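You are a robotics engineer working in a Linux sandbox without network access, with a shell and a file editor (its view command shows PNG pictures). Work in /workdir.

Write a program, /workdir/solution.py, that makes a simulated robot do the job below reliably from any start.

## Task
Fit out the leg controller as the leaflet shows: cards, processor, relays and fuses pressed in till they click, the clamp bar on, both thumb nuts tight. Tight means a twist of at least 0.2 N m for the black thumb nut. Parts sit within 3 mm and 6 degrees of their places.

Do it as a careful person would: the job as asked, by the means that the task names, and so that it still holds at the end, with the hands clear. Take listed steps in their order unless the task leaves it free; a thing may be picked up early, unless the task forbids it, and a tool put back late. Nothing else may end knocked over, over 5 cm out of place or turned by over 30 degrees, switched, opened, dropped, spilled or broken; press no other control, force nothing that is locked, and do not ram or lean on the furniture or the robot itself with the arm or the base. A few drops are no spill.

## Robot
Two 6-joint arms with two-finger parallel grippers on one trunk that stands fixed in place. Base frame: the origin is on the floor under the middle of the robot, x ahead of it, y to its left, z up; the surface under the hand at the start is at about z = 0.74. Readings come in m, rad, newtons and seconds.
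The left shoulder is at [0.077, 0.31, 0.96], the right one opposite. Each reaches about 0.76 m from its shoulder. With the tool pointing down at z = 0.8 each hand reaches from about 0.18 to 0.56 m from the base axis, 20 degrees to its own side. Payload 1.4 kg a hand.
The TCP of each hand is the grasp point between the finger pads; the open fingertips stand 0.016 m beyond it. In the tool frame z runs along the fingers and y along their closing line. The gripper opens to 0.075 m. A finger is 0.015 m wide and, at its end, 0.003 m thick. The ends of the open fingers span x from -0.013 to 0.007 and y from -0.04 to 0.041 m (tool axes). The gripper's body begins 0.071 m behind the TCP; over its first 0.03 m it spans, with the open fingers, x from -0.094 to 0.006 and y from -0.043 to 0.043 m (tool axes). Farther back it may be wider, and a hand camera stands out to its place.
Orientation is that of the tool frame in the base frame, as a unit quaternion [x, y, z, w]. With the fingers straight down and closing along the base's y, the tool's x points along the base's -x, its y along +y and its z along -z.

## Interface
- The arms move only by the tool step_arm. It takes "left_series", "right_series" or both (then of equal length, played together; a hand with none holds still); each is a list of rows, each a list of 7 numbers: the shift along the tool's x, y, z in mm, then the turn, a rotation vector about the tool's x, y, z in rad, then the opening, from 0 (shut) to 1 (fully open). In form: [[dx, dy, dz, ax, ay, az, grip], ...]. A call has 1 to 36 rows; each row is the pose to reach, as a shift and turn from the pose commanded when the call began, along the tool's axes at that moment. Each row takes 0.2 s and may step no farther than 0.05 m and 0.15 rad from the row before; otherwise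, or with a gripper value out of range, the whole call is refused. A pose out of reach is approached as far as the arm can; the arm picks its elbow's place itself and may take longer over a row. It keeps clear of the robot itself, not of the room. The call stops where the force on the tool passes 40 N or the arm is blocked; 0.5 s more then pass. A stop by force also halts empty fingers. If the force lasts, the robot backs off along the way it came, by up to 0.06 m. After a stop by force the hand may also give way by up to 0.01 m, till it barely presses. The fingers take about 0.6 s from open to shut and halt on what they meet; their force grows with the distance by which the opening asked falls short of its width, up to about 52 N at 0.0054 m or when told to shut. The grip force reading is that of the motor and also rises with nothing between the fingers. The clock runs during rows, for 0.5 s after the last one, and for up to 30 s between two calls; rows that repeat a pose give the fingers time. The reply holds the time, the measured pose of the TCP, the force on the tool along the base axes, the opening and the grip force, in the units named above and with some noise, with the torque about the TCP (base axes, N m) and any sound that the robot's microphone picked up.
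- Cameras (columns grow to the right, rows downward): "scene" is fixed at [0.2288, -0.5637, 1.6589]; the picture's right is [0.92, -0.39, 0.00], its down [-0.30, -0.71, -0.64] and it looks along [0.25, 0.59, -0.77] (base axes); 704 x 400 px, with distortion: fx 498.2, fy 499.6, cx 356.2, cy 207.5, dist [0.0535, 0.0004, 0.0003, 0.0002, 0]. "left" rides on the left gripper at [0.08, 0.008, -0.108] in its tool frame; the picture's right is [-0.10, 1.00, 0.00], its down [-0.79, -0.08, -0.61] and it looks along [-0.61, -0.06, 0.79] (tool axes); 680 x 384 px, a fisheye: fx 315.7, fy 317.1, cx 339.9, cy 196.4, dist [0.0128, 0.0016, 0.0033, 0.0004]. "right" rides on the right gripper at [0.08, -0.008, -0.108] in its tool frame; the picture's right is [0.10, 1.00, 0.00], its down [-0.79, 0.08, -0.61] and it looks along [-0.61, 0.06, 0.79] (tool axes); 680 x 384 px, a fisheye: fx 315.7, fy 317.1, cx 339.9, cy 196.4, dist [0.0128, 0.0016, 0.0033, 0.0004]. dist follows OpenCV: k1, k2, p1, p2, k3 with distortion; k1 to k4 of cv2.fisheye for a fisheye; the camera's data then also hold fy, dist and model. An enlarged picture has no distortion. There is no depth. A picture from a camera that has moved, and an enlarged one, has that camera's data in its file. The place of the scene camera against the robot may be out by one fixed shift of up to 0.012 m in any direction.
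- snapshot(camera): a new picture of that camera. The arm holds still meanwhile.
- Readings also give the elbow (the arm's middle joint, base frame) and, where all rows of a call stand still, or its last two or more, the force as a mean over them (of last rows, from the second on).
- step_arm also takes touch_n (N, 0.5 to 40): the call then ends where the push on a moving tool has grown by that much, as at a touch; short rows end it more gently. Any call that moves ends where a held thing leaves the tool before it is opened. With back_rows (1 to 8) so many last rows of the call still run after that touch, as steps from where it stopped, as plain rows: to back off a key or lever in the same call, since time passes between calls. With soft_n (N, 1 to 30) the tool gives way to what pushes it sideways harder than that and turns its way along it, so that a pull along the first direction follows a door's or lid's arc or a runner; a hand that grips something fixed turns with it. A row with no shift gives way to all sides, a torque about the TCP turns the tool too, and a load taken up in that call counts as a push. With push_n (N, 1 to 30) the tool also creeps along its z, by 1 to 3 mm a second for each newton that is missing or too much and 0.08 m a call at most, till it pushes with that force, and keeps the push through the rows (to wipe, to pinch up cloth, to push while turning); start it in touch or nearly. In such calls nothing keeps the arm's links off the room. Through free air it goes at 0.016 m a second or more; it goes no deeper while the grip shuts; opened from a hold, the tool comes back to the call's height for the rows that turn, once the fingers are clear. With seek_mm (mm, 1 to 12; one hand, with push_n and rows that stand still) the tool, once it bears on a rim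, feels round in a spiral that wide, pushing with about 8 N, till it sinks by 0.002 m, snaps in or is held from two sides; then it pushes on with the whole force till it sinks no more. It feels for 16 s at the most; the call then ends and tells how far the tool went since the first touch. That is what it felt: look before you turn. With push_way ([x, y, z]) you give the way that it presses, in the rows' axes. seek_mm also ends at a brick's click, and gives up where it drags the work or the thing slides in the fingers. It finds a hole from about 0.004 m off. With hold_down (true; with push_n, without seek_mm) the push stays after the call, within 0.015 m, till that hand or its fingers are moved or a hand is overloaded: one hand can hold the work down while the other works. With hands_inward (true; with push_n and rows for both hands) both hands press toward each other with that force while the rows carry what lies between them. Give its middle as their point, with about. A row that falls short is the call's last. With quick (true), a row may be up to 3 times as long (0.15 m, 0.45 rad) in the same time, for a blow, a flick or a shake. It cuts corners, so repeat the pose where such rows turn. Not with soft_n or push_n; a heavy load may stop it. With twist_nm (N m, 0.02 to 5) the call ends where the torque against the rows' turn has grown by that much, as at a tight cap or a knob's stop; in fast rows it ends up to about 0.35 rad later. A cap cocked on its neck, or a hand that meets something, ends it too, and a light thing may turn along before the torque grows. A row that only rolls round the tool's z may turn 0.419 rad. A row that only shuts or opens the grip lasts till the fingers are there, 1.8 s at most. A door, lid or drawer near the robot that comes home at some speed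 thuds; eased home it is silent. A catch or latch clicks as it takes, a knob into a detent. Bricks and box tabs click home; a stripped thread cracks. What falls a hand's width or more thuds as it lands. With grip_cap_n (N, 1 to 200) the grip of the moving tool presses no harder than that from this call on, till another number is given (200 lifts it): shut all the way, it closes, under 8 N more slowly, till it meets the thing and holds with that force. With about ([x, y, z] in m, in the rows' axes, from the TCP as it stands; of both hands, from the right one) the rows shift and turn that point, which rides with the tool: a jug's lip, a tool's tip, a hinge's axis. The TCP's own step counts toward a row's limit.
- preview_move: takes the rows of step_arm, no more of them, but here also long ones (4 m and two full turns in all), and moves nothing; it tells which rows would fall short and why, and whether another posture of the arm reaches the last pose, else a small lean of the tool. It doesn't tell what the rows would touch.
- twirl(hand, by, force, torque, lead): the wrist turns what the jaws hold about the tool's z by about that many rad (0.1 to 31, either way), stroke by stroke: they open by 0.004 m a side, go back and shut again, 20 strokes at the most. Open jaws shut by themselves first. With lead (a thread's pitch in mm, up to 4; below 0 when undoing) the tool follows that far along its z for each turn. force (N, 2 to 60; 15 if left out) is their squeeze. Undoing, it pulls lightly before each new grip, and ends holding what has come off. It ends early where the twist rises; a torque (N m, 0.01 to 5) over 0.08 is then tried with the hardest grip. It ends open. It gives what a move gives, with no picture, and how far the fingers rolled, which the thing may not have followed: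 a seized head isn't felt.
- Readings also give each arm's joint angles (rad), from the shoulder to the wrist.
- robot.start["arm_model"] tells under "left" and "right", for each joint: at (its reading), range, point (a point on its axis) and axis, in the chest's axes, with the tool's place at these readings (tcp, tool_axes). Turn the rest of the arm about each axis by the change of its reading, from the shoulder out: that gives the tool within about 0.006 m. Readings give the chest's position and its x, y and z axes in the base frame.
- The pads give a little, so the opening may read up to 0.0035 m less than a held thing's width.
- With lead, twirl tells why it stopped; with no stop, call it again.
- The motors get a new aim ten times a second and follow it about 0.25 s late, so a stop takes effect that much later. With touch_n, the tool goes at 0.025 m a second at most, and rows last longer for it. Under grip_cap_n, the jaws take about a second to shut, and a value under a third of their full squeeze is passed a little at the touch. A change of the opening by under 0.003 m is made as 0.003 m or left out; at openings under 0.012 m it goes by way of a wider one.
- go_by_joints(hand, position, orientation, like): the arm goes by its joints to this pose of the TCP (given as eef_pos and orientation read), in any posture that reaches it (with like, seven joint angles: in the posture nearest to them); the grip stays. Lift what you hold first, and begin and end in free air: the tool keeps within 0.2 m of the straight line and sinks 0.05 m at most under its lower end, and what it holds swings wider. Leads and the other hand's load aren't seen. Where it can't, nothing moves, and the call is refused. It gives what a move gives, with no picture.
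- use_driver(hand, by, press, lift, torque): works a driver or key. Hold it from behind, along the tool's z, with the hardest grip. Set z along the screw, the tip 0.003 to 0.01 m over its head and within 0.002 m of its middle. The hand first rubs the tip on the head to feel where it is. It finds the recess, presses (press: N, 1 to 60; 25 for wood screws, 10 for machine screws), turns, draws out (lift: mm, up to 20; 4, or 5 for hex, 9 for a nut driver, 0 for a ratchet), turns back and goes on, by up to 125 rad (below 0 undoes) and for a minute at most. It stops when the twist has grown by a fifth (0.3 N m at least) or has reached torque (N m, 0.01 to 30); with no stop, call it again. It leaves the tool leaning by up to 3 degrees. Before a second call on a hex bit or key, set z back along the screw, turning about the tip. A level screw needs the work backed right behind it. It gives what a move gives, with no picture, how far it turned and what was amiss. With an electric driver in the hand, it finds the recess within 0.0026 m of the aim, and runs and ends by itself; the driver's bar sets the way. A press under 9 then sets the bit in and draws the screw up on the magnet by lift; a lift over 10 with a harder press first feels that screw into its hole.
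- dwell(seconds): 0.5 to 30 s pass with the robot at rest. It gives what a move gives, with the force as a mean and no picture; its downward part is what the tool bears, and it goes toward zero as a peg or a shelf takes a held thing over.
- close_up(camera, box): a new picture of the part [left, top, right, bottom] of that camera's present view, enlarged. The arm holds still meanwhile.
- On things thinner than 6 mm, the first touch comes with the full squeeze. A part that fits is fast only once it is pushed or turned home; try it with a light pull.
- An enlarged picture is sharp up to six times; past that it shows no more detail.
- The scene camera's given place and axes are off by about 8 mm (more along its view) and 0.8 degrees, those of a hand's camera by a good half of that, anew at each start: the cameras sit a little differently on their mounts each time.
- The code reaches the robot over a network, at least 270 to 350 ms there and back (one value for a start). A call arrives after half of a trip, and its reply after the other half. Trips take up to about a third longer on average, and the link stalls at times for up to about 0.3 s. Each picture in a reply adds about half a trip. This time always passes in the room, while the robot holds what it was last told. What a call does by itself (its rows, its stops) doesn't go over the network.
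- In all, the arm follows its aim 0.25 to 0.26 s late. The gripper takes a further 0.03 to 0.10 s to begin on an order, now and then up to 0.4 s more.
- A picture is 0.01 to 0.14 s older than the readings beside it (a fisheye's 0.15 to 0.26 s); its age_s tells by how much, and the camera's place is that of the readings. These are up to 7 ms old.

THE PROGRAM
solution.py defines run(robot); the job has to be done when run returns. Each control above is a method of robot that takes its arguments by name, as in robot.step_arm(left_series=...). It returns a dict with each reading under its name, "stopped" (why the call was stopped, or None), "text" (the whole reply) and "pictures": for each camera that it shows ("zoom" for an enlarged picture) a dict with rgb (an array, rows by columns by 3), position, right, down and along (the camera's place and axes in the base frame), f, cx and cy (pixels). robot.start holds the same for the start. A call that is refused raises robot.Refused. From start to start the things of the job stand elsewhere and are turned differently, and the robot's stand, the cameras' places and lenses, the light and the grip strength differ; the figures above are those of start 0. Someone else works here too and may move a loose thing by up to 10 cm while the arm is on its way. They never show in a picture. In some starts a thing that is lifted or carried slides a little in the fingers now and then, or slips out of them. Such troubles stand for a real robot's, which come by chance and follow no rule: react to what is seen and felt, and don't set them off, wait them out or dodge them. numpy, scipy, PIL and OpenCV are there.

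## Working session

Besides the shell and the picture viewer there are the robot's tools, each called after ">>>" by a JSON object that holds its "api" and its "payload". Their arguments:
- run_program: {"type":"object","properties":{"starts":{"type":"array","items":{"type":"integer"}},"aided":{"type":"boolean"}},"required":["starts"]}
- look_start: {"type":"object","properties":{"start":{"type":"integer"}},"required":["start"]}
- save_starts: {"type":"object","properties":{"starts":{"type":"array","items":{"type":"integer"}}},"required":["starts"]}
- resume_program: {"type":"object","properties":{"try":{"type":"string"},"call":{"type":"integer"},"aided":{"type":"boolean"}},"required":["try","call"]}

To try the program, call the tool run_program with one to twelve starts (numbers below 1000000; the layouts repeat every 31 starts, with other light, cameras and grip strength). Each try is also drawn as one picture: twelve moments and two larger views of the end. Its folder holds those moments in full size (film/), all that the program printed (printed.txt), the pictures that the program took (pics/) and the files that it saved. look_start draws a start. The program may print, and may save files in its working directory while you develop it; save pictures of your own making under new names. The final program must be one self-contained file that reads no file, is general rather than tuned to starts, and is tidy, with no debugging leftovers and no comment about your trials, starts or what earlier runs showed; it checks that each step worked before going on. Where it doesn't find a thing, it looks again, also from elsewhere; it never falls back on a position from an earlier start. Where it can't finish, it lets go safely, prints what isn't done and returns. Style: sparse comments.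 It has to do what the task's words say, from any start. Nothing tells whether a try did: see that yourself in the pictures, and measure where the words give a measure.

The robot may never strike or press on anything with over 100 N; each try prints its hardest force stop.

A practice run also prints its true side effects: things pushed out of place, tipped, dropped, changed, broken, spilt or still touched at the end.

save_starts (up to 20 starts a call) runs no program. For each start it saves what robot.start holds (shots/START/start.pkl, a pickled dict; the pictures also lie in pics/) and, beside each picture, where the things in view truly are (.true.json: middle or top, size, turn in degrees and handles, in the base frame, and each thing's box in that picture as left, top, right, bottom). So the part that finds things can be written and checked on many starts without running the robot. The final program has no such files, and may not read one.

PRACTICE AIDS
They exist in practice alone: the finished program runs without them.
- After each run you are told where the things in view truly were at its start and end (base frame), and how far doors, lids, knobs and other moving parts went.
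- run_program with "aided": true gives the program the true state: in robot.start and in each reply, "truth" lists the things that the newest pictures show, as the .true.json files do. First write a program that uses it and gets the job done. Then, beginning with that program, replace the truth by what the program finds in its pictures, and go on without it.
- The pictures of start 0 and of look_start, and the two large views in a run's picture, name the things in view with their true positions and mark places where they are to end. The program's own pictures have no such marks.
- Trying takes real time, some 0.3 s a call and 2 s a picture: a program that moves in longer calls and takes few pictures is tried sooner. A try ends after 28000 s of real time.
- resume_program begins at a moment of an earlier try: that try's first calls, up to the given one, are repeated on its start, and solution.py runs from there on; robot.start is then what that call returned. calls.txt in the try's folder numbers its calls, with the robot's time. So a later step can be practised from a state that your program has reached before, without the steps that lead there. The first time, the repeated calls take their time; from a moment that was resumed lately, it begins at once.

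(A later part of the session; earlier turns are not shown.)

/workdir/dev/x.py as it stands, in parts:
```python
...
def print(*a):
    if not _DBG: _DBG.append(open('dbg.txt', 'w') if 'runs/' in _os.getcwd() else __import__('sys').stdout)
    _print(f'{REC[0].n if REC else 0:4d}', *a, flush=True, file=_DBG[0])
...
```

```bash
cd /workdir; sed -n 38,62p src/70_job*; cat src/50_world*; sed -n 1,60p src/20_model*; cat src/27_kinds*
```

```text
    def bring(self, part, seats):
        """Hand the part on till it is held so that it can go onto a seat; gives that seat."""
        kind = part.kind
        route = self.route(part, seats)
        for _ in range(8):
            T = inv(part.held)
            lever = norm((T[:3, 3] + 8 * T[:3, 2])[:2] * (1 - T[:2, 1] ** 2))
            hold = Grasps(T[None], *np.array([[part.width], [0], [lever], [0]]))
            direct = np.minimum(route.seat_costs(part.arm, hold), route.seat_costs(part.arm, hold, 3) + 2)[:, :, 0]
            direct += route.shunning(part.arm, hold)
            cost, _, grasp, place = route.handover(part.arm, hold, direct.min())
            DEBUG and print('  bring', part.arm.hand, round(direct.min(), 1), round(cost, 1), grasp is not None and (fmt(grasp.T), fmt(place)))
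            if grasp is not None:
                self.hand_over(part, grasp, place)
            elif np.isfinite(cost):
                i, k = np.unravel_index(direct.argmin(), direct.shape)
                part.held = part.held @ inv(kind.symmetries[k])
                return seats[i]
            else:
                break
        raise Awkward(f'the {kind.name} is held awkwardly')

    def tool_at(self, part, seat, offset):
        return self.world.chassis @ seat @ pose(None, offset) @ inv(part.held)

# ---------------------------------------------------------------- what lies where

BENCH = (290, -660), (810, 680)
MARK_COLOURS = {CHASSIS: ('pcb', PCB_TOP), CARD_BOARD: ('mat', 11), FUSE_BOARD: ('mat', 11)}
LOOKALIKES = {'green': ('green',), 'red': ('red', 'orange'), 'orange': ('orange', 'red', 'brass'),
              'yellow': ('yellow', 'brass'), 'dark': MATERIALS}
WHITE = 200.0
VIEW_PLAY = 0.7


class Part:
    def __init__(self, kind, T, score):
        self.kind, self.model, self.T, self.score = kind, kind.model, T, score
        self.arm = self.held = self.width = self.seat = None
        self.doubt, self.tried = 1.0, []

    @property
    def pose(self):
        if self.arm:
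            return self.arm.pose @ self.held
        return self.T

    @property
    def centre(self):
        return apply(self.pose, self.model.centre)


class World:
    def __init__(self):
        self.estimate = Estimate()
        self.parts = []
        self.fixtures = []

    @property
    def chassis(self):
        return self.estimate.place(CHASSIS)

    def over_chassis(self, point):
        return bool(np.all(np.abs(apply(inv(self.chassis), point)[:2]) < [120, 75]))

    def loose(self, kind=None):
        return [p for p in self.parts if p.arm is None and p.seat is None and kind in (None, p.kind)]

    def missing(self, kind):
        return len(kind.seats) - sum(p.kind is kind for p in self.parts)

    def marks(self):
        return [(model, self.estimate.place(model)) for model in self.estimate.found]

    def things(self, without=(), near=None, reach=70):
        """(model, pose) of all things but those named, or of those near a point."""
        out = [(model, T) for model, T in self.marks() + self.fixtures if model not in without]
        out += [(p.model, p.pose if p.seat is None else self.chassis @ p.seat) for p in self.parts if p not in without]
        return [(m, T) for m, T in out if near is None or norm(apply(T, m.centre) - near) < m.radius + reach]

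    def find_mark(self, model, view):
        """Search one view for the chassis or a board that is not known yet."""
        colour, height = MARK_COLOURS[model]
        ground = Ground(view, *BENCH, TABLE + height, 4.0)
        for other, T in self.marks():
            ground.open *= 1 - ground.cover(other, T, 8)
        if ground.mask(colour).sum() * 16 < 9000:
            return False
        starts = flat_guesses(model, colour, [ground], TABLE, 4)
        if not starts:
            return False
        held = stiffness(4, 20) if model is CHASSIS else stiffness([0.5, 0.5, 4], [12, 12, 2])
        starts = [shifted(T, d) for T in starts for d in ([0, 0, 0], [9, 0, 0], [-9, 0, 0], [0, 9, 0], [0, -9, 0])]
        fit = best_fit(model, starts, [view], error=12, held=held, count=400)
        if fit.quality < 0.45 or fit.seen < 120 or overlap(model, fit.T, colour, view)[0] < 0.55:
            return False
        if model is not CHASSIS:
            twin = FUSE_BOARD if model is CARD_BOARD else CARD_BOARD
            if fit_pose(twin, fit.T, [view], error=2, held=held, count=400).quality > fit.quality - 0.08:
                return False
        self.estimate.add(model, fit.T)
        view.arm.correct(model, fit, view)
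        view.arm.settled = True
        return True

    def find_leaflet(self, views):
        grounds = [Ground(view, *BENCH, TABLE, 6.0) for view in views]
        for ground in grounds:
            for model, T in self.marks():
                ground.open *= 1 - ground.cover(model, T, 8)
        fits = [fit_pose(LEAFLET, T, views, self.marks(), 30, stiffness([1, 1, 8], [25, 25, 2]), play=2)
                for T in flat_guesses(LEAFLET_FOOT, 'white', grounds, TABLE, 3)]
        fits = sorted((fit for fit in fits if fit.quality > 0.4), key=lambda fit: -fit.quality * fit.seen)
        self.fixtures = [(LEAFLET, fit.T) for fit in fits[:1]]

    def take_bearings(self, view):
        """Correct the estimate by the marks in a new view."""
        arm = view.arm
        if not arm.settled:
            if CHASSIS in self.estimate.found:
                self.recover(CHASSIS, view)
            else:
                self.find_mark(CHASSIS, view)
            if not arm.settled:
                return
            self.white_balance(view)
        for model, T in self.marks():
            if view.inside(view.project(apply(T, model.wire(12.0)))[0]).mean() > 0.15:
                arm.locate(model, view, self.things([model], apply(T, model.centre), 140))

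    def review(self, views):
        """Put earlier views right by what is known now."""
        for view in views:
            self.estimate.moved(view.arm.hand, np.ones(6))
            view.T = view.arm.pose_at(view.q) @ view.arm.mount
            self.take_bearings(view)
            self.estimate.moved(view.arm.hand, np.ones(6))

    def recover(self, model, view):
        """Find a known mark again where the arm's or the mark's place is far out."""
        colour, height = MARK_COLOURS[model]
        known = self.estimate.place(model)
        ground = Ground(view, known[:2, 3] - 260, known[:2, 3] + 260, TABLE + height, 4.0)
        starts = [T for T in flat_guesses(model, colour, [ground], TABLE, 4) if angle(T[:3, :3], known[:3, :3]) < 1]
        starts = [shifted(T, d) for T in starts + [known]
                  for d in ([0, 0, 0], [9, 0, 0], [-9, 0, 0], [0, 9, 0], [0, -9, 0])]
        fit = best_fit(model, starts, [view], self.things([model]), error=12, held=stiffness(4, 20), count=400)
        if fit.quality < 0.45 or fit.seen < 100:
            return False
        view.arm.correct(model, fit, view)
        view.arm.settled = True
        return True

    def white_balance(self, view):
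        spots = np.array([(x + a, y + b, z) for x, y, z in CARD_SEATS for a in (-4, 4) for b in range(-20, 21, 4)])
        uv = view.project(apply(self.chassis, spots))[0]
        uv = uv[view.inside(uv, 2) & (view.cast(self.marks(), uv)[1] == MAT['white'])]
        if len(uv) > 15:
            view.arm.white = np.median(view.sample(uv[None])[0], axis=0) / view.gain
            view.arm.gain = np.clip(WHITE / view.arm.white, 0.75, 1.8)
            view.balance(view.arm.gain)

    def score(self, kind, fit, others):
        """How well a fitted pose agrees with the pictures' edges and colours, and with resting on something."""
        shares, areas = np.array([overlap(kind.model, fit.T, kind.colours[0], v, others) for v in fit.views]).T
        return fit.quality * float(shares @ areas / (areas.sum() + 20)) * self.rests(kind, fit.T, others)

    def rests(self, kind, T, others):
        if T[2, 3] > TABLE + 110 or any(p.arm and norm(p.centre - T[:3, 3]) < 60 for p in self.parts):
            return 1.0
        pts = kind.model.wire(3.0)
        world = apply(T, pts)
        gaps = np.min([world[:, 2] - TABLE] + [m.distance(apply(inv(S), world)) for m, S in others], axis=0)
        sunk = -min(gaps[pts[:, 2] >= 0].min(), (world[:, 2] - TABLE).min())
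        return float(step(sunk, 9, 2.5) * step(gaps.min(), 12, 3)) * 0.7 + 0.3

    def best_views(self, point, views, others, count=3):
        """Up to `count` views that show a point large, unhidden and from different sides."""
        rated = []
        ring = np.array([[0, 0, 8], [12, 0, 6], [-12, 0, 6], [0, 12, 6], [0, -12, 6]])
        for view in views:
            uv, depth = view.project(point + ring)
            shown = view.inside(uv, 3) & (view.cast(others, uv)[0] > depth - 15)
            if shown.mean() > 0.5:
                rated.append((shown.mean() ** 2 * view.f / depth[0], unit(view.T[:3, 3] - point), view))
        out = []
        while rated and len(out) < count:
            _, way, view = rated.pop(int(np.argmax([r[0] for r in rated])))
            out.append(view)
            rated = [(worth * (0.5 + 0.5 * step(norm(w - way), 0.05, 0.4)), w, v) for worth, w, v in rated]
        return out

    def recognise(self, kind, point, views, others, starts=()):
        """The part of that kind near the point, as it fits best; its doubt is how near another way of lying comes."""
        starts = list(starts)
        for view in views[:2]:
            starts += guesses(kind.model, kind.colours, view, point, others, reach=kind.model.radius / 3, keep=7)
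        found = self.candidates(kind, starts, views, others)
        if found[0].score > 0.12:
            starts = kind.tumbled(kind.laid_flat(found[0].T))
            if np.abs(found[0].T[2, :3]).max() < math.cos(12 * DEG):
                starts += kind.tumbled(found[0].T)
            found += self.candidates(kind, starts, views, others)
        best = max(found, key=lambda part: part.score)
        best.doubt = max([0] + [p.score / (best.score + 1e-6) for p in found if kind.turn(p.T, best.T) > 25 * DEG])
        return best

    def candidates(self, kind, starts, views, others):
        rough = [fit_pose(kind.model, T, views, others, 5, stiffness(15, 6), 90, finest=1, play=VIEW_PLAY)
                 for T in starts]
        kept = []
        for fit in sorted(rough, key=lambda fit: -self.score(kind, fit, others)):
            if len(kept) < 4 and all(kind.turn(fit.T, k.T) > 6 * DEG or norm(fit.centre - k.centre) > 2 for k in kept):
                kept.append(fit)
        return sorted((self.refine(kind, fit.T, fit.views, others) for fit in kept), key=lambda part: -part.score)

    def refine(self, kind, T, views, others, error=2.0):
        fit = fit_pose(kind.model, T, views, others, error, stiffness(10, 4), 160, play=VIEW_PLAY)
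        return Part(kind, fit.T, self.score(kind, fit, others))

    def find_at(self, views, places):
        """Look for missing parts in places where they stand upright."""
        for kind, board, place in places:
            if self.missing(kind) and board in self.estimate.found:
                T = self.estimate.place(board) @ pose(None, place)
                centre = apply(T, kind.model.centre)
                others = self.things(near=centre)
                shown = self.best_views(centre, views, others)
                if shown and all(norm(p.centre - centre) > 10 for p in self.parts):
                    part = self.refine(kind, T, shown, others, 3)
                    DEBUG and part.score > 0.1 and print('   holder', kind.name, centre.round(), round(part.score, 2))
                    if part.score > 0.27:
                        self.parts.append(part)

    def unexplained(self, ground, colour):
        covered = np.zeros(ground.open.shape, np.uint8)
        for model, T in self.things():
            if model is CHASSIS or model not in MARK_COLOURS:
                covered |= ground.cover(model, T, 2, LOOKALIKES.get(colour, ()) if model is CHASSIS else None)
        return ground.open * (1 - covered)

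    def lift(self, point, colour, views):
        """Slide a point along the best view's ray to where the other views have that colour, too."""
        eye = views[0].T[:3, 3]
        floor = TABLE + (PCB_TOP if self.over_chassis(point) else 0)
        heights = floor + np.arange(4, 42, 2.0)
        along = eye + (point - eye) * ((heights - eye[2]) / (point[2] - eye[2]))[:, None]
        cloud = along[:, None] + np.array(list(itertools.product((-9, -3, 3, 9), (-9, -3, 3, 9), (0,))))
        agree = sum(v.mask(colour, v.project(cloud)[0], v.level_for(point, 3)).mean(1) for v in views)
        weight = np.exp(12 * (agree - agree.max()) - 0.5 * ((heights - floor - 18) / 12) ** 2)
        return weight @ along / weight.sum()

    def refresh(self, views, but=()):
        """Put the loose parts that the views show right, and forget those that are gone."""
        for part in self.loose():
            others = self.things([part], part.centre)
            shown = self.best_views(part.centre, views, others)
            if part not in but and part.kind is not BARS and len(shown) > 1:
                found = self.refine(part.kind, part.T, shown, others, 4)
                if found.score < 0.2:
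                    self.parts.remove(part)
                elif found.score > part.score - 0.1:
                    part.T, part.score = found.T, found.score

    def find_bar(self, views, grounds):
        for start in flat_guesses(BAR, 'orange', grounds, TABLE + 15, 1):
            centre = apply(start, BAR.centre)
            others = self.things(near=centre, reach=130)
            shown = [self.best_views(apply(start, [x, 0, 8]), views, others, 2) for x in (-90, 0, 90)]
            shown = list(dict.fromkeys(v for some in shown for v in some))
            starts = [shifted(start, start[:3, :3] @ [x, 0, z]) for x in (-12, 0, 12) for z in (-12, 4)]
            fit = best_fit(BAR, starts, shown, others, error=9, held=stiffness([3, 3, 5], 12), play=VIEW_PLAY)
            score = self.score(BARS, fit, others) if shown else 0
            if score > 0.25:
                self.parts.append(Part(BARS, fit.T, score))

    def find_parts(self, views, low, high):
        """Add the parts that show in the views, between two corners, and are not known yet."""
        grounds = [Ground(view, low, high, TABLE + 18, 2.0) for view in views]
        if self.missing(BARS):
            self.find_bar(views, grounds)
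        self.find_at(views, HOLDERS)
        kinds = [k for k in KINDS if k is not BARS]
        for colour in dict.fromkeys(k.colours[0] for k in kinds):
            masks, spent = None, np.ones(grounds[0].open.shape, np.float32)
            for _ in range(9):
                wanted = [k for k in kinds if k.colours[0] == colour and self.missing(k)]
                if not wanted:
                    break
                masks = masks or [g.mask(colour) for g in grounds]
                opens = [self.unexplained(g, colour) for g in grounds]
                evidence = cv2.GaussianBlur(sum(m * o for m, o in zip(masks, opens)), (0, 0), 3)
                evidence *= spent / (cv2.GaussianBlur(sum(g.open for g in grounds), (0, 0), 3) + 0.3)
                at = np.unravel_index(evidence.argmax(), evidence.shape)
                if evidence[at] < 0.12:
                    break
                point = grounds[0].point(at)
                others = self.things(near=point)
                shown = self.best_views(point, views, others)
                cv2.circle(spent, (int(at[1]), int(at[0])), 7, 0, -1)
                if shown:
                    point = self.lift(point, colour, shown)
                    found = [self.recognise(k, point, shown, others) for k in wanted]
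                    part = max(found, key=lambda p: p.score)
                    DEBUG and print('   cand', colour, point.round(), round(float(evidence[at]), 2), len(shown), [round(float(p.score), 2) for p in found])
                    if part.score > 0.25:
                        self.parts.append(part)
        if self.estimate.touched:
            self.find_at(views, [(kind, CHASSIS, seat[:3, 3] + share * kind.travel * EZ)
                                 for kind in KINDS for seat in kind.seats for share in (0.05, 0.55)])
# ---------------------------------------------------------------- solid models

MATERIALS = ['purple', 'red', 'orange', 'yellow', 'green', 'blue', 'gold', 'metal', 'black',
             'white', 'cream', 'pcb', 'mat', 'grey', 'slot', 'brass', 'finger', 'dark']
MAT = {name: i for i, name in enumerate(MATERIALS)}
NOTHING = len(MATERIALS)


class Solid:
    """A convex body between two polygons; `soft` is the radius its edges are rounded by."""

    def __init__(self, low, high, material, soft=0.0, smooth=False, weight=1.0):
        n = len(low)
        self.verts = np.vstack([low, high]).astype(float)
        self.material, self.soft, self.weight = MAT[material], soft, weight
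        i = np.arange(n)
        j = (i + 1) % n
        v = self.verts
        normals = unit(np.vstack([np.cross(v[j + n] - v[i], v[i + n] - v[j]),
                                  np.cross(v[i] - v[0], v[j] - v[0]).sum(0),
                                  np.cross(v[i + n] - v[n], v[j + n] - v[n]).sum(0)]))
        on = np.vstack([(v[i] + v[j] + v[i + n] + v[j + n]) / 4, v[:n].mean(0), v[n:].mean(0)])
        self.normals = normals * np.sign((normals * (on - v.mean(0))).sum(1))[:, None]
        self.offsets = (self.normals * on).sum(1) + soft
        self.edges = np.vstack([np.c_[i, j, i, i * 0 + n], np.c_[i + n, j + n, i, i * 0 + n + 1],
                                np.c_[j, j + n, i, j]])
        self.sharp = np.r_[np.full(2 * n, soft == 0), np.full(n, soft == 0 and not smooth)]


def box(x, y, z, material, soft=0.0, weight=1.0):
    (x0, x1), (y0, y1), (z0, z1) = [(min(a) + soft, max(a) - soft) for a in (x, y, z)]
    ring = [(x0, y0), (x1, y0), (x1, y1), (x0, y1)]
    return Solid([(*c, z0) for c in ring], [(*c, z1) for c in ring], material, soft, weight=weight)


def span(middle, width):
    return middle - width / 2, middle + width / 2


def slit(x, y, z, weight=1.0):
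    return box(x, y, (z - 0.02, z + 0.02), 'slot', weight=weight)


def rod(centre, radius, ends, material, axis=2, sides=16, weight=1.0):
    a = np.arange(sides) * 2 * math.pi / sides
    smooth = sides > 8
    ring = (1 + smooth * 3.3 / sides ** 2) * np.c_[np.cos(a), np.sin(a)]
    low, high = [np.insert(centre + r * ring, axis, e, axis=1) for r, e in zip(np.broadcast_to(radius, 2), ends)]
    return Solid(low, high, material, smooth=smooth, weight=weight)


class Model:
    def __init__(self, solids):
        self.solids = solids
        first_vert = np.cumsum([0] + [len(s.verts) for s in solids])
        self.first_face = np.cumsum([0] + [len(s.normals) for s in solids])[:-1]
        self.verts = np.vstack([s.verts for s in solids])
        self.normals = np.vstack([s.normals for s in solids])
        self.offsets = np.concatenate([s.offsets for s in solids])
        self.cores = np.concatenate([s.offsets - s.soft for s in solids])
CONTACT_HEIGHT = 5.4    # how high a part stands when it meets its contacts


class Kind:
    """A sort of part: its looks, its seats on the chassis, and the pairs of faces that it can be held by.

    A pair of faces is (axis, the box between them as three ranges, what it costs to use it).
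    `travel` is how far the part sinks from where it first touches its seat;
    `fussiness` is the cost per mm of holding it off its middle meanwhile; `crown` is where to press it.
    """

    def __init__(self, name, model, colours, seats, travel, faces, crown=None, turns=1, fussiness=0.1):
        self.name, self.model, self.colours, self.travel, self.faces = name, model, colours, travel, faces
        self.seats = [pose(None, seat) for seat in seats]
        self.symmetries = np.array([pose(rot(EZ * 2 * math.pi * k / turns)) for k in range(turns)])
        self.round, self.fussiness, self.crown = turns > 4, fussiness, crown
        self.body = (model.low[0] + model.high[0]) / 2
        self.mouth = (travel + CONTACT_HEIGHT) / 2

    def nearest(self, T, like):
        """Of the poses that look the same as T, the one that is turned most like another."""
        if self.round:
            return pose(frame(T[:3, 2], like[:3, 1]), T[:3, 3])
        return min(T @ self.symmetries, key=lambda S: angle(S[:3, :3], like[:3, :3]))

    def turn(self, A, B):
        return angle(self.nearest(A, B)[:3, :3], B[:3, :3])

    def tumbled(self, T):
        """The other ways that the body can lie in the same place."""
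        out = []
        for R in Rotation.create_group('O').as_matrix():
            S = T @ pose(R, self.body - R @ self.body)
            if all(self.turn(S, other) > 0.5 for other in out):
                out.append(S)
        return out

    def squared(self, held):
        """A pose in the tool's frame, turned till the faces lie within a degree of the flat of the pads."""
        face = held[:3, np.abs(held[1, :3]).argmax()]
        skew = np.cross(face, EY) * np.sign(face[1]) * (not self.round)
        return turned(held, skew * max(1 - DEG / (norm(skew) + 1e-9), 0), apply(held, self.model.centre))

    def laid_flat(self, T):
        up = T[:3, np.abs(T[2, :3]).argmax()]
        return turned(T, np.cross(up, EZ) * np.sign(up[2]), apply(T, self.body))


CARDS = Kind('motor card', CARD, ['purple', 'gold'], CARD_SEATS, 7.55,
             [(0, [(-1.2, 9), (-15, 15), (13, 36)], 0), (1, [(-0.8, 0.8), (-22, 22), (0, 38)], 0.3),
              (1, [(1, 9), (-15.1, 15.1), (13, 36)], 0.2), (2, [(-0.8, 0.8), (-2, 19), (-7.5, 38)], 4)], (2, 0, 38))
PROCESSORS = Kind('processor', PROCESSOR, ['red', 'black'], [PROCESSOR_SEAT], 7.0,
                  [(0, [(-9, 9), (-9, 17), (4, 16)], 0), (1, [(-9, 9), (-9, 17), (4, 16)], 0),
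                   (0, [(-14, 14), (-27, 27), (2.5, 4)], 0.4), (1, [(-14, 14), (-27, 27), (2.5, 4)], 0.8)], (0, 0, 16))
RELAYS = Kind('relay', RELAY, ['blue'], RELAY_SEATS, 10.0,
              [(0, [(-11, 11), (-14, 14), (0, 25)], 0), (1, [(-11, 11), (-14, 14), (0, 25)], 0),
               (2, [(-6.5, 6.5), (-11, 11), (-10, 25)], 4)], (0, 0, 25), turns=2)
FUSE_KINDS = [Kind(colour + ' fuse', FUSES[colour], [colour], [seat], 10.8,
                   [(0, [(-4.3, 4.3), (-14.4, 14.4), (0, 21)], 0), (1, [(-4.2, 4.2), (-14.4, 14.4), (0, 21)], 0),
                    (2, [(-0.4, 0.4), (-12, 12), (-10.8, 21)], 4)], (0, 0, 21), turns=2)
              for colour, seat in zip(FUSE_COLOURS, FUSE_SEATS)][::-1]
BARS = Kind('clamp bar', BAR, ['orange'], [(0, 42, POST_TOP)], STUD_TOP - POST_TOP,
            [(1, [(-90, 90), (-10, 10), (0, 8)], 0), (2, [(-90, 90), (-10, 10), (0, 8)], 1)], turns=2, fussiness=0)
NUTS = Kind('thumb nut', NUT, ['dark', 'gold'], [(*post, POST_TOP + BAR_HEIGHT) for post in POSTS],
            STUD_TOP - POST_TOP - BAR_HEIGHT,
            [(1, [(-0.5, 0.5), (-12.7, 12.7), (5, 15)], 0), (2, [(-6, 6), (-6, 6), (0, 15)], 1)], turns=24)
HOLDERS = ([(CARDS, CARD_BOARD, (x, -58.1, 20.1)) for x in (-84, -28, 28, 84)] +
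           [(PROCESSORS, FUSE_BOARD, (-72, 25, 19.3))] + [(RELAYS, FUSE_BOARD, (x, 24.9, 22)) for x in (5, 77)] +
           [(kind, FUSE_BOARD, (x, -62.1, 23.2)) for kind in FUSE_KINDS for x in (-84, -28, 28, 84)])
KINDS = [CARDS, PROCESSORS, RELAYS, *FUSE_KINDS, BARS, NUTS]
```

```bash
cd /workdir; cat src/40_arm*; sed -n 60,141p src/20_model*; cat dev/full.py dev/rec.py dev/x.py dev/feas.py; grep -n "^NUT\b\|^NUT =" -A4 src/25_things*
```

```text
# ---------------------------------------------------------------- the arms

HANDS = ('left', 'right')
SIDE = {'left': 1, 'right': -1}
DOWN = np.diag([-1.0, 1.0, -1.0])
FULL_GAP = 75.0
BASE_PLAY = 0.15 * DEG
JOINT_STIFFNESS = np.array([80, 80, 80, 10, 10, 10]) * 1000.0    # N mm / rad


class Trouble(Exception):
    """A step did not work as meant."""


class Awkward(Trouble):
    """A part cannot be fitted as it is held."""


class Lost(Trouble):
    """A part is no longer at `point`."""

    def __init__(self, text, point=None):
        super().__init__(text)
        self.point = point


def camera_pose(picture):
    u, _, v = np.linalg.svd(np.column_stack([picture['right'], picture['down'], picture['along']]))
    return pose(u @ v, np.array(picture['position']) * 1000)


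def tool_pose(reply, hand):
    return pose(Rotation.from_quat(reply[hand + '_orientation']).as_matrix(),
                np.array(reply[hand + '_eef_pos']) * 1000)


class Estimate:
    """A Kalman filter over both arms' errors and the places of the things that lie flat on the table.

    Per arm: joint offsets, a shift of the whole arm, a shift of the tool, and the joints' passing play.
    """
    OFFSET, SHIFT, TOOL, PLAY = slice(0, 6), slice(6, 9), slice(9, 12), slice(12, 18)
    PLAY_SD = np.array([0.1, 0.15, 0.25, 0.25, 0.15, 0.12]) * DEG
    BEND_SD = np.r_[np.array([0.05, 0.1, 0.1, 0.2, 0.15, 0.1]) * DEG, 1.0, 1.0, 1.2]
    MARKS = (CHASSIS, CARD_BOARD, FUSE_BOARD)

    def __init__(self):
        arm = np.r_[np.array([1, 1.2, 1.2, 3, 2, 4]) * DEG, 10, 10, 5, 1, 0.5, 1, self.PLAY_SD]
        self.x = np.zeros(45)
        self.P = np.diag(np.r_[arm, arm, np.ones(9)] ** 2)
        self.found = {}
        self.touched = False

    @staticmethod
    def of_arm(hand):
        return 18 * HANDS.index(hand) + np.arange(18)

    def of_mark(self, model):
        return 36 + 3 * self.MARKS.index(model) + np.arange(3)

    def place(self, model):
        turn, x, y = self.x[self.of_mark(model)]
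        return pose(rot(EZ * turn), [x, y, TABLE])

    def add(self, model, T):
        i = self.of_mark(model)
        self.x[i] = yaw_of(T), T[0, 3], T[1, 3]
        self.fix(model)
        self.P[i, i] = (10 * DEG) ** 2, 40 ** 2, 40 ** 2
        self.found[model] = True

    def loosen(self, model, shift, turn):
        i = self.of_mark(model)
        self.P[i, i] += np.array([turn * DEG, shift, shift]) ** 2

    def touch(self):
        """Work on the chassis may have shifted it."""
        self.touched = True
        self.loosen(CHASSIS, 0.5, 0.15)

    def fix(self, model):
        i = self.of_mark(model)
        self.P[i], self.P[:, i] = 0, 0

    def moved(self, hand, change):
        """After a move the joints' play is partly new, and the arm bends a little otherwise."""
        i = self.of_arm(hand)[:self.SHIFT.stop]
        self.P[i, i] += self.BEND_SD ** 2 * min(np.abs(change).max(), 1.0)
        i = self.of_arm(hand)[self.PLAY]
        keep = np.exp(-(np.abs(change) + 0.002) / 0.03)
        self.x[i] *= keep
        self.P[i] *= keep[:, None]
        self.P[:, i] *= keep
        self.P[i, i] += self.PLAY_SD ** 2 * (1 - keep ** 2)

    def jacobian(self, model, hand, q, at):
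        """How a mark seems to turn about `at` and to shift, for each error, as that hand's camera sees it."""
        T, points, axes = fk(hand, q)
        J = np.zeros((6, len(self.x)))
        arm, (turn, x, y) = self.of_arm(hand), self.of_mark(model)
        J[:, arm[self.OFFSET]] = J[:, arm[self.PLAY]] = -np.vstack([axes.T, np.cross(axes, at - points).T])
        J[3:, arm[self.SHIFT]], J[3:, arm[self.TOOL]] = -np.eye(3), -T[:3, :3]
        J[2, turn], J[3:, turn] = 1, np.cross(EZ, at - self.place(model)[:3, 3])
        J[3, x] = J[4, y] = 1
        return J

    def update(self, J, error, noise):
        S = J @ self.P @ J.T + noise
        K = self.P @ J.T @ np.linalg.inv(S)
        self.x += K @ error
        self.P -= K @ S @ K.T
        self.P = (self.P + self.P.T) / 2


class Arm:
    def __init__(self, robot, hand, estimate):
        self.robot, self.hand, self.estimate = robot, hand, estimate
        self.reading = self.aim = tool_pose(robot.start, hand)
        self.q = ik(hand, self.reading)[0]
        self.slack = 0.0
        self.mount = self.given_mount = inv(self.reading) @ camera_pose(robot.start['pictures'][hand])
        self.take(robot.start)
        self.opening = FULL_GAP
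        self.heard = ''
        self.gain = np.ones(3)
        self.settled = self.adrift = False
        self.part = None

    def take(self, reply):
        self.gap = reply[self.hand + '_finger_gap'] * 1000
        self.angles = reply[self.hand + '_joint angles']
        self.force = np.array(reply.get(self.hand + '_mean force', reply[self.hand + '_contact_force']))
        self.twist = reply[self.hand + '_wrist_torque'][2]
        self.note(tool_pose(reply, self.hand))

    def note(self, reading):
        q = ik(self.hand, reading)[0]
        self.slack = float(np.clip(self.slack - (q[0] - self.q[0]), -BASE_PLAY, BASE_PLAY))
        self.reading, self.q = reading, q

    def joint_error(self):
        x = self.estimate.x[self.estimate.of_arm(self.hand)]
        return x[Estimate.OFFSET] + x[Estimate.PLAY] + [self.slack, 0, 0, 0, 0, 0]

    def pose_at(self, q):
        """Where the tool truly is at these joint readings."""
        x = self.estimate.x[self.estimate.of_arm(self.hand)]
        T = fk(self.hand, q + self.joint_error())[0]
        return shifted(T, x[Estimate.SHIFT] + T[:3, :3] @ x[Estimate.TOOL])

    @property
    def pose(self):
        return self.pose_at(self.q)

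    def joints(self, poses):
        """The joint readings that put the tool truly at these poses, and their margins."""
        x = self.estimate.x[self.estimate.of_arm(self.hand)]
        R, p = poses[:, :3, :3], poses[:, :3, 3]
        q, margin = ik_many(self.hand, R, p - x[Estimate.SHIFT] - R @ x[Estimate.TOOL], self.joint_error())
        return q, margin

    def joints_at(self, T):
        q, margin = self.joints(T[None])
        return q[0], float(margin[0])

    def command(self, T):
        return fk(self.hand, self.joints_at(T)[0])[0]

    def rows(self, aims):
        back = inv(self.aim)
        grip = float(np.clip(self.opening / FULL_GAP, 0, 1))
        return [[*map(float, np.r_[(back @ T)[:3, 3], rotvec((back @ T)[:3, :3])]), grip] for T in aims]

    def after(self, reply, aim):
        """Take in the reply to a move; gives why it was stopped, if it was."""
        before = self.q
        self.take(reply)
        self.heard += str(reply.get('heard') or '')
        stopped = reply['stopped'] or ('stopped short' if 'hand out of reach' in reply['text'] else None)
        self.aim = self.reading if stopped else aim
        if stopped:
            self.adrift = 'is now the measured one' not in stopped
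        self.estimate.moved(self.hand, self.q - before)
        DEBUG and (stopped or reply.get('heard')) and print('      !', stopped, reply.get('heard'))
        return stopped

    def send(self, aims, **options):
        return self.after(self.robot.step_arm(**{self.hand + '_series': self.rows(aims)}, **options), aims[-1])

    def allows(self, aims):
        return 'fall short' not in self.robot.preview_move(**{self.hand + '_series': self.rows(aims)})['text']

    def play(self, aims, **options):
        """Run through commanded poses, in as many calls as it takes."""
        for i in range(0, len(aims), 36):
            stopped = self.send(aims[i:i + 36], **options)
            if stopped:
                raise Trouble(f'the {self.hand} arm was {stopped}')

    def straight(self, goal, pace, start=None):
        start = self.aim if start is None else start
        n = int(max(norm(goal[:3, 3] - start[:3, 3]) / pace, angle(goal[:3, :3], start[:3, :3]) / min(0.12, pace / 60)))
        return [between(start, goal, (i + 1) / (n + 1)) for i in range(n + 1)]

    @property
    def empty(self):
        return self.gap < 2.5

    @property
    def lead(self):
        return self.aim[:3, 3] - self.reading[:3, 3]

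    def glide(self, T, stride, pace, within=1.0, tries=2):
        """Go to the true pose T in strides, each of which makes up for sag and friction; False if held up."""
        start, last, free = self.pose, self.q, None
        n = int(norm(T[:3, 3] - start[:3, 3]) / stride) + 1
        for k in range(1, n + tries + 1):
            q = self.joints_at(between(start, T, min(k / n, 1)))[0]
            goal = fk(self.hand, ik(self.hand, self.aim)[0] + q - last + 0.75 * (last - self.q))[0]
            self.play(self.straight(goal, pace if k < n else pace / 2) + [goal])
            last, free = q, self.lead if free is None else free
            DEBUG > 1 and print('        glide', k, n, (self.pose[:3, 3] - between(start, T, min(k / n, 1))[:3, 3]).round(1), self.lead.round(1))
            if norm(self.lead - free) > 10:
                return False
            if k >= n and norm(self.pose[:3, 3] - T[:3, 3]) < within:
                break
        return True

    def feel(self, force, width):
        """Bear down and feel round for a hole; the command, which creeps meanwhile, is then set anew."""
        self.send([self.aim] * 2, push_n=force, seek_mm=width, push_way=[float(c) for c in -self.aim[2, :3]])
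        self.aim = self.reading
        self.anchor()

    def pressing(self, T, force, at):
        """The command with which the tool, held at T, pushes down on the point `at` with that force."""
        q, force = self.joints_at(T)[0], -force * EZ
        torques = jacobian(self.hand, q).T @ np.r_[force, np.cross(at - T[:3, 3], force)]
        return fk(self.hand, q + torques / JOINT_STIFFNESS)[0]

    def push(self, T, force, at):
        goal = self.pressing(T, force, at)
        self.play(self.straight(goal, 6) + [goal] * 2)

    def thrust(self, T, force, at):
        """Press down hard and ease off again in one call: the arm bends too far to be left so."""
        start, goal = self.aim, self.pressing(T, force, at)
        pace = max(9, norm(goal[:3, 3] - start[:3, 3]) / 16)
        return not self.send(self.straight(goal, pace) + [goal] * 4 + self.straight(start, 25, goal))

    def relax(self):
        self.play(self.straight(self.reading, 8) + [self.reading])

    def anchor(self):
        """Give the present aim as an absolute pose, where the robot may have changed the command by itself."""
        position, orientation = self.aim[:3, 3] / 1000, Rotation.from_matrix(self.aim[:3, :3]).as_quat()
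        try:
            reply = self.robot.go_by_joints(hand=self.hand, position=position.tolist(),
                                            orientation=orientation.tolist(), like=self.angles)
            self.adrift = False
            self.after(reply, self.aim)
        except self.robot.Refused:
            self.adrift = True
        DEBUG and print('      anchored', self.lead.round(1), round(angle(self.aim[:3, :3], self.reading[:3, :3]) / DEG, 1))

    def sweep(self, goals, hold=0):
        """Move joint by joint through the given joint readings, slowing down at the end."""
        if self.adrift:
            self.anchor()
        way = [ik(self.hand, self.aim)[0]]
        for goal in goals:
            way += list(np.linspace(way[-1], goal, int(np.abs(goal - way[-1]).max() / 0.008) + 2)[1:])
        aims, last, pace = [fk(self.hand, way[-1])[0]], way[-1], 0.12
        for q in way[-2:0:-1]:
            T = fk(self.hand, q)[0]
            elbow = abs(q[2] - last[2]) / np.interp(q[2], [0.6, 1.1], [0.03, 0.15])
            if max(norm(T[:3, 3] - aims[-1][:3, 3]) / 34, angle(T[:3, :3], aims[-1][:3, :3]) / 0.115, elbow) > pace:
                aims.append(T)
                last, pace = q, min(1.0, pace * 1.8)
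        self.play(aims[::-1] + aims[:1] * hold)
        if self.adrift or norm(self.lead) > 14:
            self.anchor()

    def grip(self, opening, cap=200):
        self.opening = min(opening, FULL_GAP)
        self.play([self.aim], grip_cap_n=cap)

    def screens(self):
        return [(gripper_model(round(self.gap * 2) / 2), inv(self.mount))]

    def look(self, point=None, radius=None):
        """An enlarged picture of what lies within `radius` of a point, or of all that the camera can give."""
        uv, half = np.array([340.0, 194.0]), 190
        if point is not None:
            v = apply(inv(self.pose @ self.mount), point)
            uv += 316 * math.atan2(math.hypot(v[0], v[1]), v[2]) * unit(v[:2])
            half = int(np.clip(316 * math.atan2(radius, norm(v)), 57, 190))
        u, v = np.clip(uv, half, [680 - half, 384 - half])
        reply = self.robot.close_up(camera=self.hand, box=[int(c) for c in (u - half, v - half, u + half, v + half)])
        self.heard += str(reply.get('heard') or '')
        picture = reply['pictures']['zoom']
        self.given = camera_pose(picture)
        self.note(self.given @ inv(self.given_mount))
        view = View(picture, self.pose @ self.mount, self.gain, self.screens())
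        view.arm, view.q = self, self.q
        if point is not None:
            view.distance = min(view.distance, norm(point - view.T[:3, 3]))
        return view

    def calibrate(self):
        """Find where the camera truly sits by looking at the open fingers."""
        self.opening = FULL_GAP
        self.play([self.aim] * 6)
        reading = self.reading
        view = self.look()
        self.given_mount = inv(reading) @ self.given
        self.note(reading)
        view.T, view.screens = self.mount, []
        fit = fit_pose(gripper_model(round(self.gap, 1)), np.eye(4), [view], error=14, held=stiffness(0.5, 6), count=500)
        if fit.quality > 0.5:
            self.mount = inv(fit.T) @ self.mount
        return fit.quality > 0.5

    def correct(self, model, fit, view, pull=None):
        """Take a fit of a mark into the estimate; `pull` is the information that drew the fit to its known place."""
        known = self.estimate.place(model)
        centre = apply(known, model.centre)
        J = self.estimate.jacobian(model, self.hand, view.q + self.joint_error(), centre)
        noise = np.linalg.inv(fit.info + stiffness(30, 300))
        off = np.r_[rotvec(fit.T[:3, :3] @ known[:3, :3].T), fit.centre - centre]
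        if pull is not None:
            off += noise @ pull @ off
        floor = stiffness(0.03, 0.05) if model is CHASSIS else stiffness(0.3, 0.4)
        self.estimate.update(J, off, noise + np.linalg.inv(floor))
        view.T = self.pose_at(view.q) @ self.mount

    def locate(self, model, view, others=()):
        """Correct the estimate, and the view's pose, by a mark as the view shows it."""
        known = self.estimate.place(model)
        centre = apply(known, model.centre)
        J = self.estimate.jacobian(model, self.hand, view.q + self.joint_error(), centre)
        doubt = J @ self.estimate.P @ J.T
        error = 3 * math.sqrt(np.trace(doubt[3:, 3:]) / 2 + np.trace(doubt[:3, :3]) * 50 ** 2)
        held = np.linalg.inv(doubt * 4)
        fit = fit_pose(model, known, [view], others, np.clip(error, 2.5, 16), held=held, count=500)
        if model is CHASSIS and fit.quality < 0.45 and fit.seen > 100 and self.estimate.touched:
            starts = [shifted(known, [x, y, 0]) for x in (-14, -7, 0, 7, 14) for y in (-14, -7, 0, 7, 14)]
            pushed = best_fit(model, starts, [view], others, 6, held=stiffness([0.4, 0.4, 3], [6, 6, 1.5]), count=400)
            DEBUG and print('      pushed?', round(fit.quality, 2), round(pushed.quality, 2), (pushed.centre - centre).round(1))
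            if pushed.quality > max(fit.quality + 0.1, 0.42) and pushed.seen > 100:
                self.estimate.loosen(model, 12, 3)
                self.correct(model, pushed, view)
                return pushed
        if fit.quality > (0.28 if model is CHASSIS else 0.4) and fit.seen > 50:
            self.correct(model, fit, view, held)
        return fit
        self.cores = np.concatenate([s.offsets - s.soft for s in solids])
        self.edges = np.vstack([s.edges + [v, v, f, f]
                                for s, v, f in zip(solids, first_vert, self.first_face)])
        self.sharp = np.concatenate([s.sharp for s in solids])
        self.owner = np.concatenate([np.full(len(s.edges), i) for i, s in enumerate(solids)])
        self.material = np.array([s.material for s in solids])
        self.soft = np.array([s.soft for s in solids])
        self.weight = np.array([s.weight for s in solids])
        self.low = np.array([s.verts.min(0) - s.soft for s in solids])
        self.high = np.array([s.verts.max(0) + s.soft for s in solids])
        self.odd = [i for i, s in enumerate(solids)
                    if len(s.normals) != 6 or np.abs(s.normals).max(1).min() < 0.99999]
        self.centre = (self.low.min(0) + self.high.max(0)) / 2
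        self.radius = norm(self.high.max(0) - self.centre)

    def cast(self, origin, rays):
        """Depth and solid index of the first hit of each ray (inf and -1 for a miss)."""
        depth, index = np.full(len(rays), np.inf), np.full(len(rays), -1)
        to = self.centre - origin
        near = np.flatnonzero(to @ to - (rays @ to) ** 2 / (rays * rays).sum(1) < self.radius ** 2)
        if not len(near):
            return depth, index
        d = rays[near]
        over = (1 / np.where(np.abs(d) < 1e-9, 1e-9, d)).astype(np.float32)
        enter, leave = np.float32(0), np.float32(1e9)
        for k in range(3):
            a = over[:, k, None] * (self.low[:, k] - origin[k]).astype(np.float32)
            b = over[:, k, None] * (self.high[:, k] - origin[k]).astype(np.float32)
            enter, leave = np.maximum(enter, np.minimum(a, b)), np.minimum(leave, np.maximum(a, b))
        enter[enter > leave] = np.inf
        for i in self.odd:
            some = np.flatnonzero(enter[:, i] < np.inf)
            if len(some):
                s = self.solids[i]
                slope = d[some] @ s.normals.T + 1e-12
                t = (s.offsets - s.normals @ origin) / slope
                first = np.where(slope < 0, t, 0).max(1)
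                enter[some, i] = np.where(first <= np.where(slope > 0, t, 1e9).min(1), first, np.inf)
        best = enter.argmin(1)
        depth[near] = enter[np.arange(len(near)), best]
        index[near] = np.where(depth[near] < np.inf, best, -1)
        return depth, index

    def glancing(self, origin, rays, depth, index):
        """Which of these hits meet their face so flatly that it may mirror the room."""
        flat = np.zeros(len(rays), bool)
        for i in np.unique(index[index >= 0]):
            some, s = np.flatnonzero(index == i), self.solids[i]
            face = ((origin + rays[some] * depth[some, None]) @ s.normals.T - s.offsets).argmax(1)
            flat[some] = (s.normals[face] * unit(rays[some])).sum(1) > -0.48
        return flat

    def distance(self, pts):
        """A lower bound of the distance from each point to the model; negative inside."""
        flat = np.float32(pts.reshape(-1, 3).T)
        nearest = np.full(flat.shape[1], np.inf, np.float32)
        for s in self.solids:
            np.minimum(nearest, (np.float32(s.normals) @ flat - np.float32(s.offsets[:, None])).max(0), out=nearest)
        return nearest.reshape(pts.shape[:-1])

    @functools.lru_cache(None)
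    def wire(self, pitch):
        """Points along the edges, at most `pitch` apart."""
        pts = []
        for s in self.solids:
            verts = s.verts + np.sign(s.verts - s.verts.mean(0)) * s.soft
            pts += [np.linspace(a, b, int(norm(b - a) / pitch) + 2) for a, b in verts[s.edges[:, :2]]]
        pts = np.vstack(pts)
        return pts[np.unique(np.round(pts / (0.6 * pitch)), axis=0, return_index=True)[1]]


def cast_all(things, origin, rays):
    """First hits among (model, pose) pairs: depth, material, thing and solid."""
    n = len(rays)
    depth, material = np.full(n, np.inf), np.full(n, NOTHING)
    thing, solid = np.full(n, -1), np.full(n, -1)
    for k, (model, T) in enumerate(things):
        d, i = model.cast((origin - T[:3, 3]) @ T[:3, :3], rays @ T[:3, :3])
        nearer = d < depth
        depth[nearer], material[nearer] = d[nearer], model.material[i[nearer]]
        thing[nearer], solid[nearer] = k, i[nearer]
    return depth, material, thing, solid
def run(robot):
    robot = Rec(robot); REC.append(robot); t0 = _time.time()
    fitter = robot.F = Fitter(robot)
    left = [kind for kind in KINDS for _ in kind.seats]
    if fitter.persist(fitter.ready) and fitter.persist(fitter.survey):
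        while left and fitter.persist(fitter.fit, left[0]):
            print('time', left.pop(0).name, round(_time.time() - t0), round(_time.process_time()))
    fitter.persist(fitter.clear_away)
    print('END', [k.name for k in left])
import pickle as _pk, time as _time, os as _os
np.set_printoptions(precision=2, suppress=True, linewidth=170)
class Rec:
    def __init__(s, robot, pics=True):
        s.robot = robot; s.start = robot.start; s.Refused = robot.Refused
        s.f = open('log.pk', 'wb'); s.n = 0; s.pics = pics; s.F = None; s.truth = []
        s.put('start', {}, robot.start)
    def put(s, name, k, r):
        r = dict(r)
        P = {}
        for c, p in (r.get('pictures') or {}).items():
            p = dict(p)
            rgb = p.pop('rgb')
            if s.pics: p['png'] = cv2.imencode('.jpg', rgb[..., ::-1], [cv2.IMWRITE_JPEG_QUALITY, 98, cv2.IMWRITE_JPEG_SAMPLING_FACTOR, cv2.IMWRITE_JPEG_SAMPLING_FACTOR_444])[1]
            P[c] = p
        r['pictures'] = P
        _pk.dump((s.n, name, k, r), s.f); s.f.flush()
    def note(s, k, **r):
        _pk.dump((s.n, 'note', k, r), s.f); s.f.flush()
    def __getattr__(s, name):
        fn = getattr(s.robot, name)
        def call(**k):
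            if name == 'close_up' and s.F is not None:
                _os.makedirs('st', exist_ok=True); save(s, f'st/{s.n}.pk', F=s.F)
            r = fn(**k); s.n += 1
            s.truth = r.get('truth') or s.truth
            s.put(name, k, r)
            return r
        return call
def rpose(r, h):
    return pose(Rotation.from_quat(r[h + '_orientation']).as_matrix(), np.array(r[h + '_eef_pos']) * 1000)
def _named():
    out = {}
    for k, v in list(globals().items()):
        if isinstance(v, dict) and k.isupper():
            out.update({f'{k}:{j}': w for j, w in v.items() if type(w).__name__ in ('Model', 'Kind')})
        elif isinstance(v, list) and k == 'FUSE_KINDS':
            out.update({f'{k}:{j}': w for j, w in enumerate(v)})
        elif type(v).__name__ in ('Model', 'Kind') or (isinstance(v, type) and v.__module__ == Rec.__module__): out[k] = v
    return out
def save(robot, name, **k):
    ids = {id(v): n for n, v in _named().items()}; ids[id(robot)] = 'ROBOT'
    class P(_pk.Pickler):
        def persistent_id(s, o):
            if type(o).__name__ == 'View': return 'NONE'
            if isinstance(o, dict) and 'pictures' in o and o['pictures']: return 'NONE'
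            return ids.get(id(o))
    with open(name if '.' in name else f'/workdir/tmp/{name}.pk', 'wb') as f: P(f).dump(k)
def restore(robot, name):
    G = _named(); G['ROBOT'] = robot; G['NONE'] = None
    class U(_pk.Unpickler):
        def persistent_load(s, n): return G[n]
    return U(open(name if '.' in name else f'/workdir/tmp/{name}.pk', 'rb')).load()
DEBUG = True
def fmt(T): return f'{T[:3, 3].round(1)}r{(rotvec(T[:3, :3]) / DEG).round(1)}'.replace('  ', ' ').replace('[ ', '[')
_print = print
_DBG = []
def print(*a):
    if not _DBG: _DBG.append(open('dbg.txt', 'w') if 'runs/' in _os.getcwd() else __import__('sys').stdout)
    _print(f'{REC[0].n if REC else 0:4d}', *a, flush=True, file=_DBG[0])
REC = []
def point(robot, **k):
    save(robot, f'ck{robot.n}.pk', **k); print('CHECKPOINT', robot.n)
import traceback
def res(robot, run, n):
    robot = Rec(robot); REC.append(robot); robot.n = n
    F = robot.F = restore(robot, f'/workdir/runs/{run}/st/{n}.pk')['F']
    return robot, F
def TRUTH(F, name):
    return [(t['centre'], t['yaw'], t['tilt']) for t in F.robot.truth if name in t['name'] and 'board' not in t['name']]
from dev.off import *
import json,pickle
class A0(Arm):
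    def __init__(s,hand): s.hand=hand; s.estimate=Estimate(); s.slack=0
arms=[A0(h) for h in HANDS]
for k in KINDS:
    t=time.time(); g=grasps_of(k); print(k.name,len(g),len(np.unique(g.sort)),np.bincount(g.sort//48000),round(time.time()-t,1))
for s in range(31):
    T=json.load(open(f'shots/{s}/pics/000_scene.true.json')); T=T if isinstance(T,list) else T['things']
    c=[t for t in T if 'chassis' in t['name']]
    if not c: print(s,'none'); continue
    c=c[0]; C=pose(rot(EZ*c['yaw']*DEG),[c['centre'][0]*1000,c['centre'][1]*1000,TABLE]); things=[(CHASSIS,C)]; out=[]; t=time.time()
    for k in KINDS:
        for seat in k.seats:
            H=Heights(things); g=grasps_of(k); r=[]
            for a in arms:
                cost=seat_costs(a,H,k,C@seat,g); i=np.unravel_index(cost.argmin(),cost.shape)
                r.append((cost[i],math.acos(np.clip(-(C@seat@k.symmetries[i[0]]@g.T[i[1]])[2,2],-1,1))/DEG))
            out.append('/'.join('-' if not np.isfinite(x[0]) else f'{x[0]:.0f}' for x in r)+f'@{min(r)[1]:.0f}')
            things.append((k.model,C@seat))
    print(s,C[:2,3].round(),c['yaw'],' '.join(out),round(time.time()-t))
```

```bash
cd /workdir; cat > dev/gp.py <<'E'
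import glob,sys,re,numpy as np
H=[];P=[]
for f in sorted(glob.glob(f'runs/{sys.argv[1]}/dbg.txt')):
    mode=None
    for l in open(f):
        w=l.split()
        if len(w)<2: continue
        if w[1]=='plan': mode='p'
        if w[1]=='bring': mode='h'
        if w[1]=='shut': (H if mode=='h' else P).append((round(float(w[2])-float(w[3]),1),float(w[3]),f[5:16],w[0]))
for n,A in (('hand',H),('pick',P)):
    A.sort(); print(n,len(A),A[:5],A[-8:], np.percentile([a[0] for a in A],[5,50,95]))
E
python3 -m dev.gp '054*'; grep -n "NUT = " -A5 src/25_things.py; sed -n 95,163p src/10_geom.py
```

```text
hand 84 [(-1.8, 10.2, '054_start15', '181'), (-1.6, 10.2, '054_start22', '174'), (-1.6, 10.2, '054_start23', '138'), (-1.5, 10.2, '054_start11', '202'), (-1.5, 10.2, '054_start13', '174')] [(-0.1, 8.6, '054_start25', '378'), (0.0, 8.6, '054_start17', '387'), (0.0, 8.6, '054_start22', '826'), (0.0, 8.6, '054_start22', '883'), (0.0, 8.6, '054_start22', '938'), (0.0, 8.6, '054_start23', '438'), (0.5, 28.8, '054_start16', '614'), (4.1, 8.6, '054_start19', '558')] [-1.5 -0.6  0. ]
pick 171 [(-1.6, 10.2, '054_start16', '162'), (-1.6, 10.2, '054_start17', '153'), (-1.6, 10.2, '054_start19', '49'), (-1.6, 10.2, '054_start22', '87'), (-1.6, 30.2, '054_start15', '166')] [(-0.3, 31.8, '054_start11', '440'), (-0.3, 31.8, '054_start11', '578'), (-0.3, 31.8, '054_start13', '562'), (-0.3, 31.8, '054_start21', '452'), (-0.1, 8.6, '054_start19', '500'), (-0.1, 8.6, '054_start24', '368'), (8.6, 18.0, '054_start25', '222'), (8.7, 18.0, '054_start23', '236')] [-1.4 -1.  -0.3]
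129:CARD, PROCESSOR, RELAY, BAR, NUT = card_model(), processor_model(), relay_model(), bar_model(), nut_model()
130-FUSES = {colour: fuse_model(colour) for colour in FUSE_COLOURS}
131-LEAFLET = Model([Solid(*[[(x + a, y, z) for a, y in ((0, -210), (2, -210), (2, 210), (0, 210))]
132-                         for x, z in ((0, 7), (148.5, 264))], 'white')])
133-LEAFLET_FOOT = Model([box((0, 50), span(0, 420), (0, 1), 'white'), box((-30, 0), span(0, 460), (0, 1), 'mat')])

def frame(z, y):
    z = unit(z)
    y = unit(y - z * np.dot(y, z))
    return np.column_stack([np.cross(y, z), y, z])


# ---------------------------------------------------------------- kinematics

ARM_BASE = {'left': np.array([60., 300., 960.]), 'right': np.array([60., -300., 960.])}
SHOULDER, UPPER, FORE, ELBOW_BEND, WRIST = 20.0, 264.0, 252.3, 0.2402, 74.0
TCP_IN_WRIST = np.array([44.0, 0.0, 166.3])
Q_LOW = np.array([-2.4, -1.536, 0.035, -1.536, -1.536, -2.059])
Q_HIGH = np.array([2.4, 2.059, 2.75, 1.536, 1.536, 2.059])


def ik_many(hand, R, p, offset=0.0):
    """Joint angles for n tool poses, and how far (rad) each stays from the arm's limits."""
    W = p - R @ TCP_IN_WRIST - ARM_BASE[hand]
    az = np.arctan2(W[:, 1], W[:, 0])
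    c, s = np.cos(az), np.sin(az)
    x, z = R[:, :, 0], R[:, :, 2]
    zr, zn = z[:, 0] * c + z[:, 1] * s, z[:, 1] * c - z[:, 0] * s
    pitch = np.arctan2(zr, z[:, 2]) % (2 * math.pi)
    pitch = np.where(pitch > 5.5, pitch - 2 * math.pi, pitch)
    sp, cp = np.sin(pitch), np.cos(pitch)
    x0 = np.column_stack([cp * c, cp * s, -sp])
    roll = np.arctan2((np.cross(x0, x) * z).sum(1), (x0 * x).sum(1))
    r = np.hypot(W[:, 0], W[:, 1]) - WRIST * sp - SHOULDER
    h = W[:, 2] - WRIST * cp
    d = np.hypot(r, h)
    bend = np.arccos(np.clip((d * d - UPPER ** 2 - FORE ** 2) / (2 * UPPER * FORE), -1, 1))
    q2 = np.arctan2(r, h) - np.arctan2(FORE * np.sin(bend), UPPER + FORE * np.cos(bend))
    q3 = bend + ELBOW_BEND
    q = np.column_stack([az, q2, q3, pitch - q2 - q3, np.arcsin(np.clip(zn, -1, 1)), roll]) - offset
    margin = np.minimum(q - Q_LOW, Q_HIGH - q).min(1)
    return q, np.minimum(margin, np.minimum((UPPER + FORE - d - 2) / 80, q[:, 2] - ELBOW_BEND - 0.15))


def ik(hand, T):
    q, margin = ik_many(hand, T[None, :3, :3], T[None, :3, 3])
    return q[0], float(margin[0])


def fk(hand, q):
    """The tool's pose, and each joint's point and axis."""
    radial = np.array([math.cos(q[0]), math.sin(q[0]), 0])
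    side = np.array([-radial[1], radial[0], 0])

    def along(a):
        return radial * math.sin(a) + EZ * math.cos(a)

    shoulder = ARM_BASE[hand] + SHOULDER * radial
    elbow = shoulder + UPPER * along(q[1])
    wrist = elbow + FORE * along(q[1] + q[2] - ELBOW_BEND)
    d = along(q[1] + q[2] + q[3])
    centre = wrist + WRIST * d
    z = d * math.cos(q[4]) + side * math.sin(q[4])
    x0 = along(q[1] + q[2] + q[3] + math.pi / 2)
    y0 = side * math.cos(q[4]) - d * math.sin(q[4])
    c, s = math.cos(q[5]), math.sin(q[5])
    R = np.column_stack([x0 * c + y0 * s, y0 * c - x0 * s, z])
    points = np.array([ARM_BASE[hand], shoulder, elbow, wrist, centre, centre])
    return pose(R, centre + R @ TCP_IN_WRIST), points, np.array([EZ, side, side, side, -x0, z])


def jacobian(hand, q):
    T, points, axes = fk(hand, q)
    return np.vstack([np.cross(axes, T[:3, 3] - points).T, axes.T])
```

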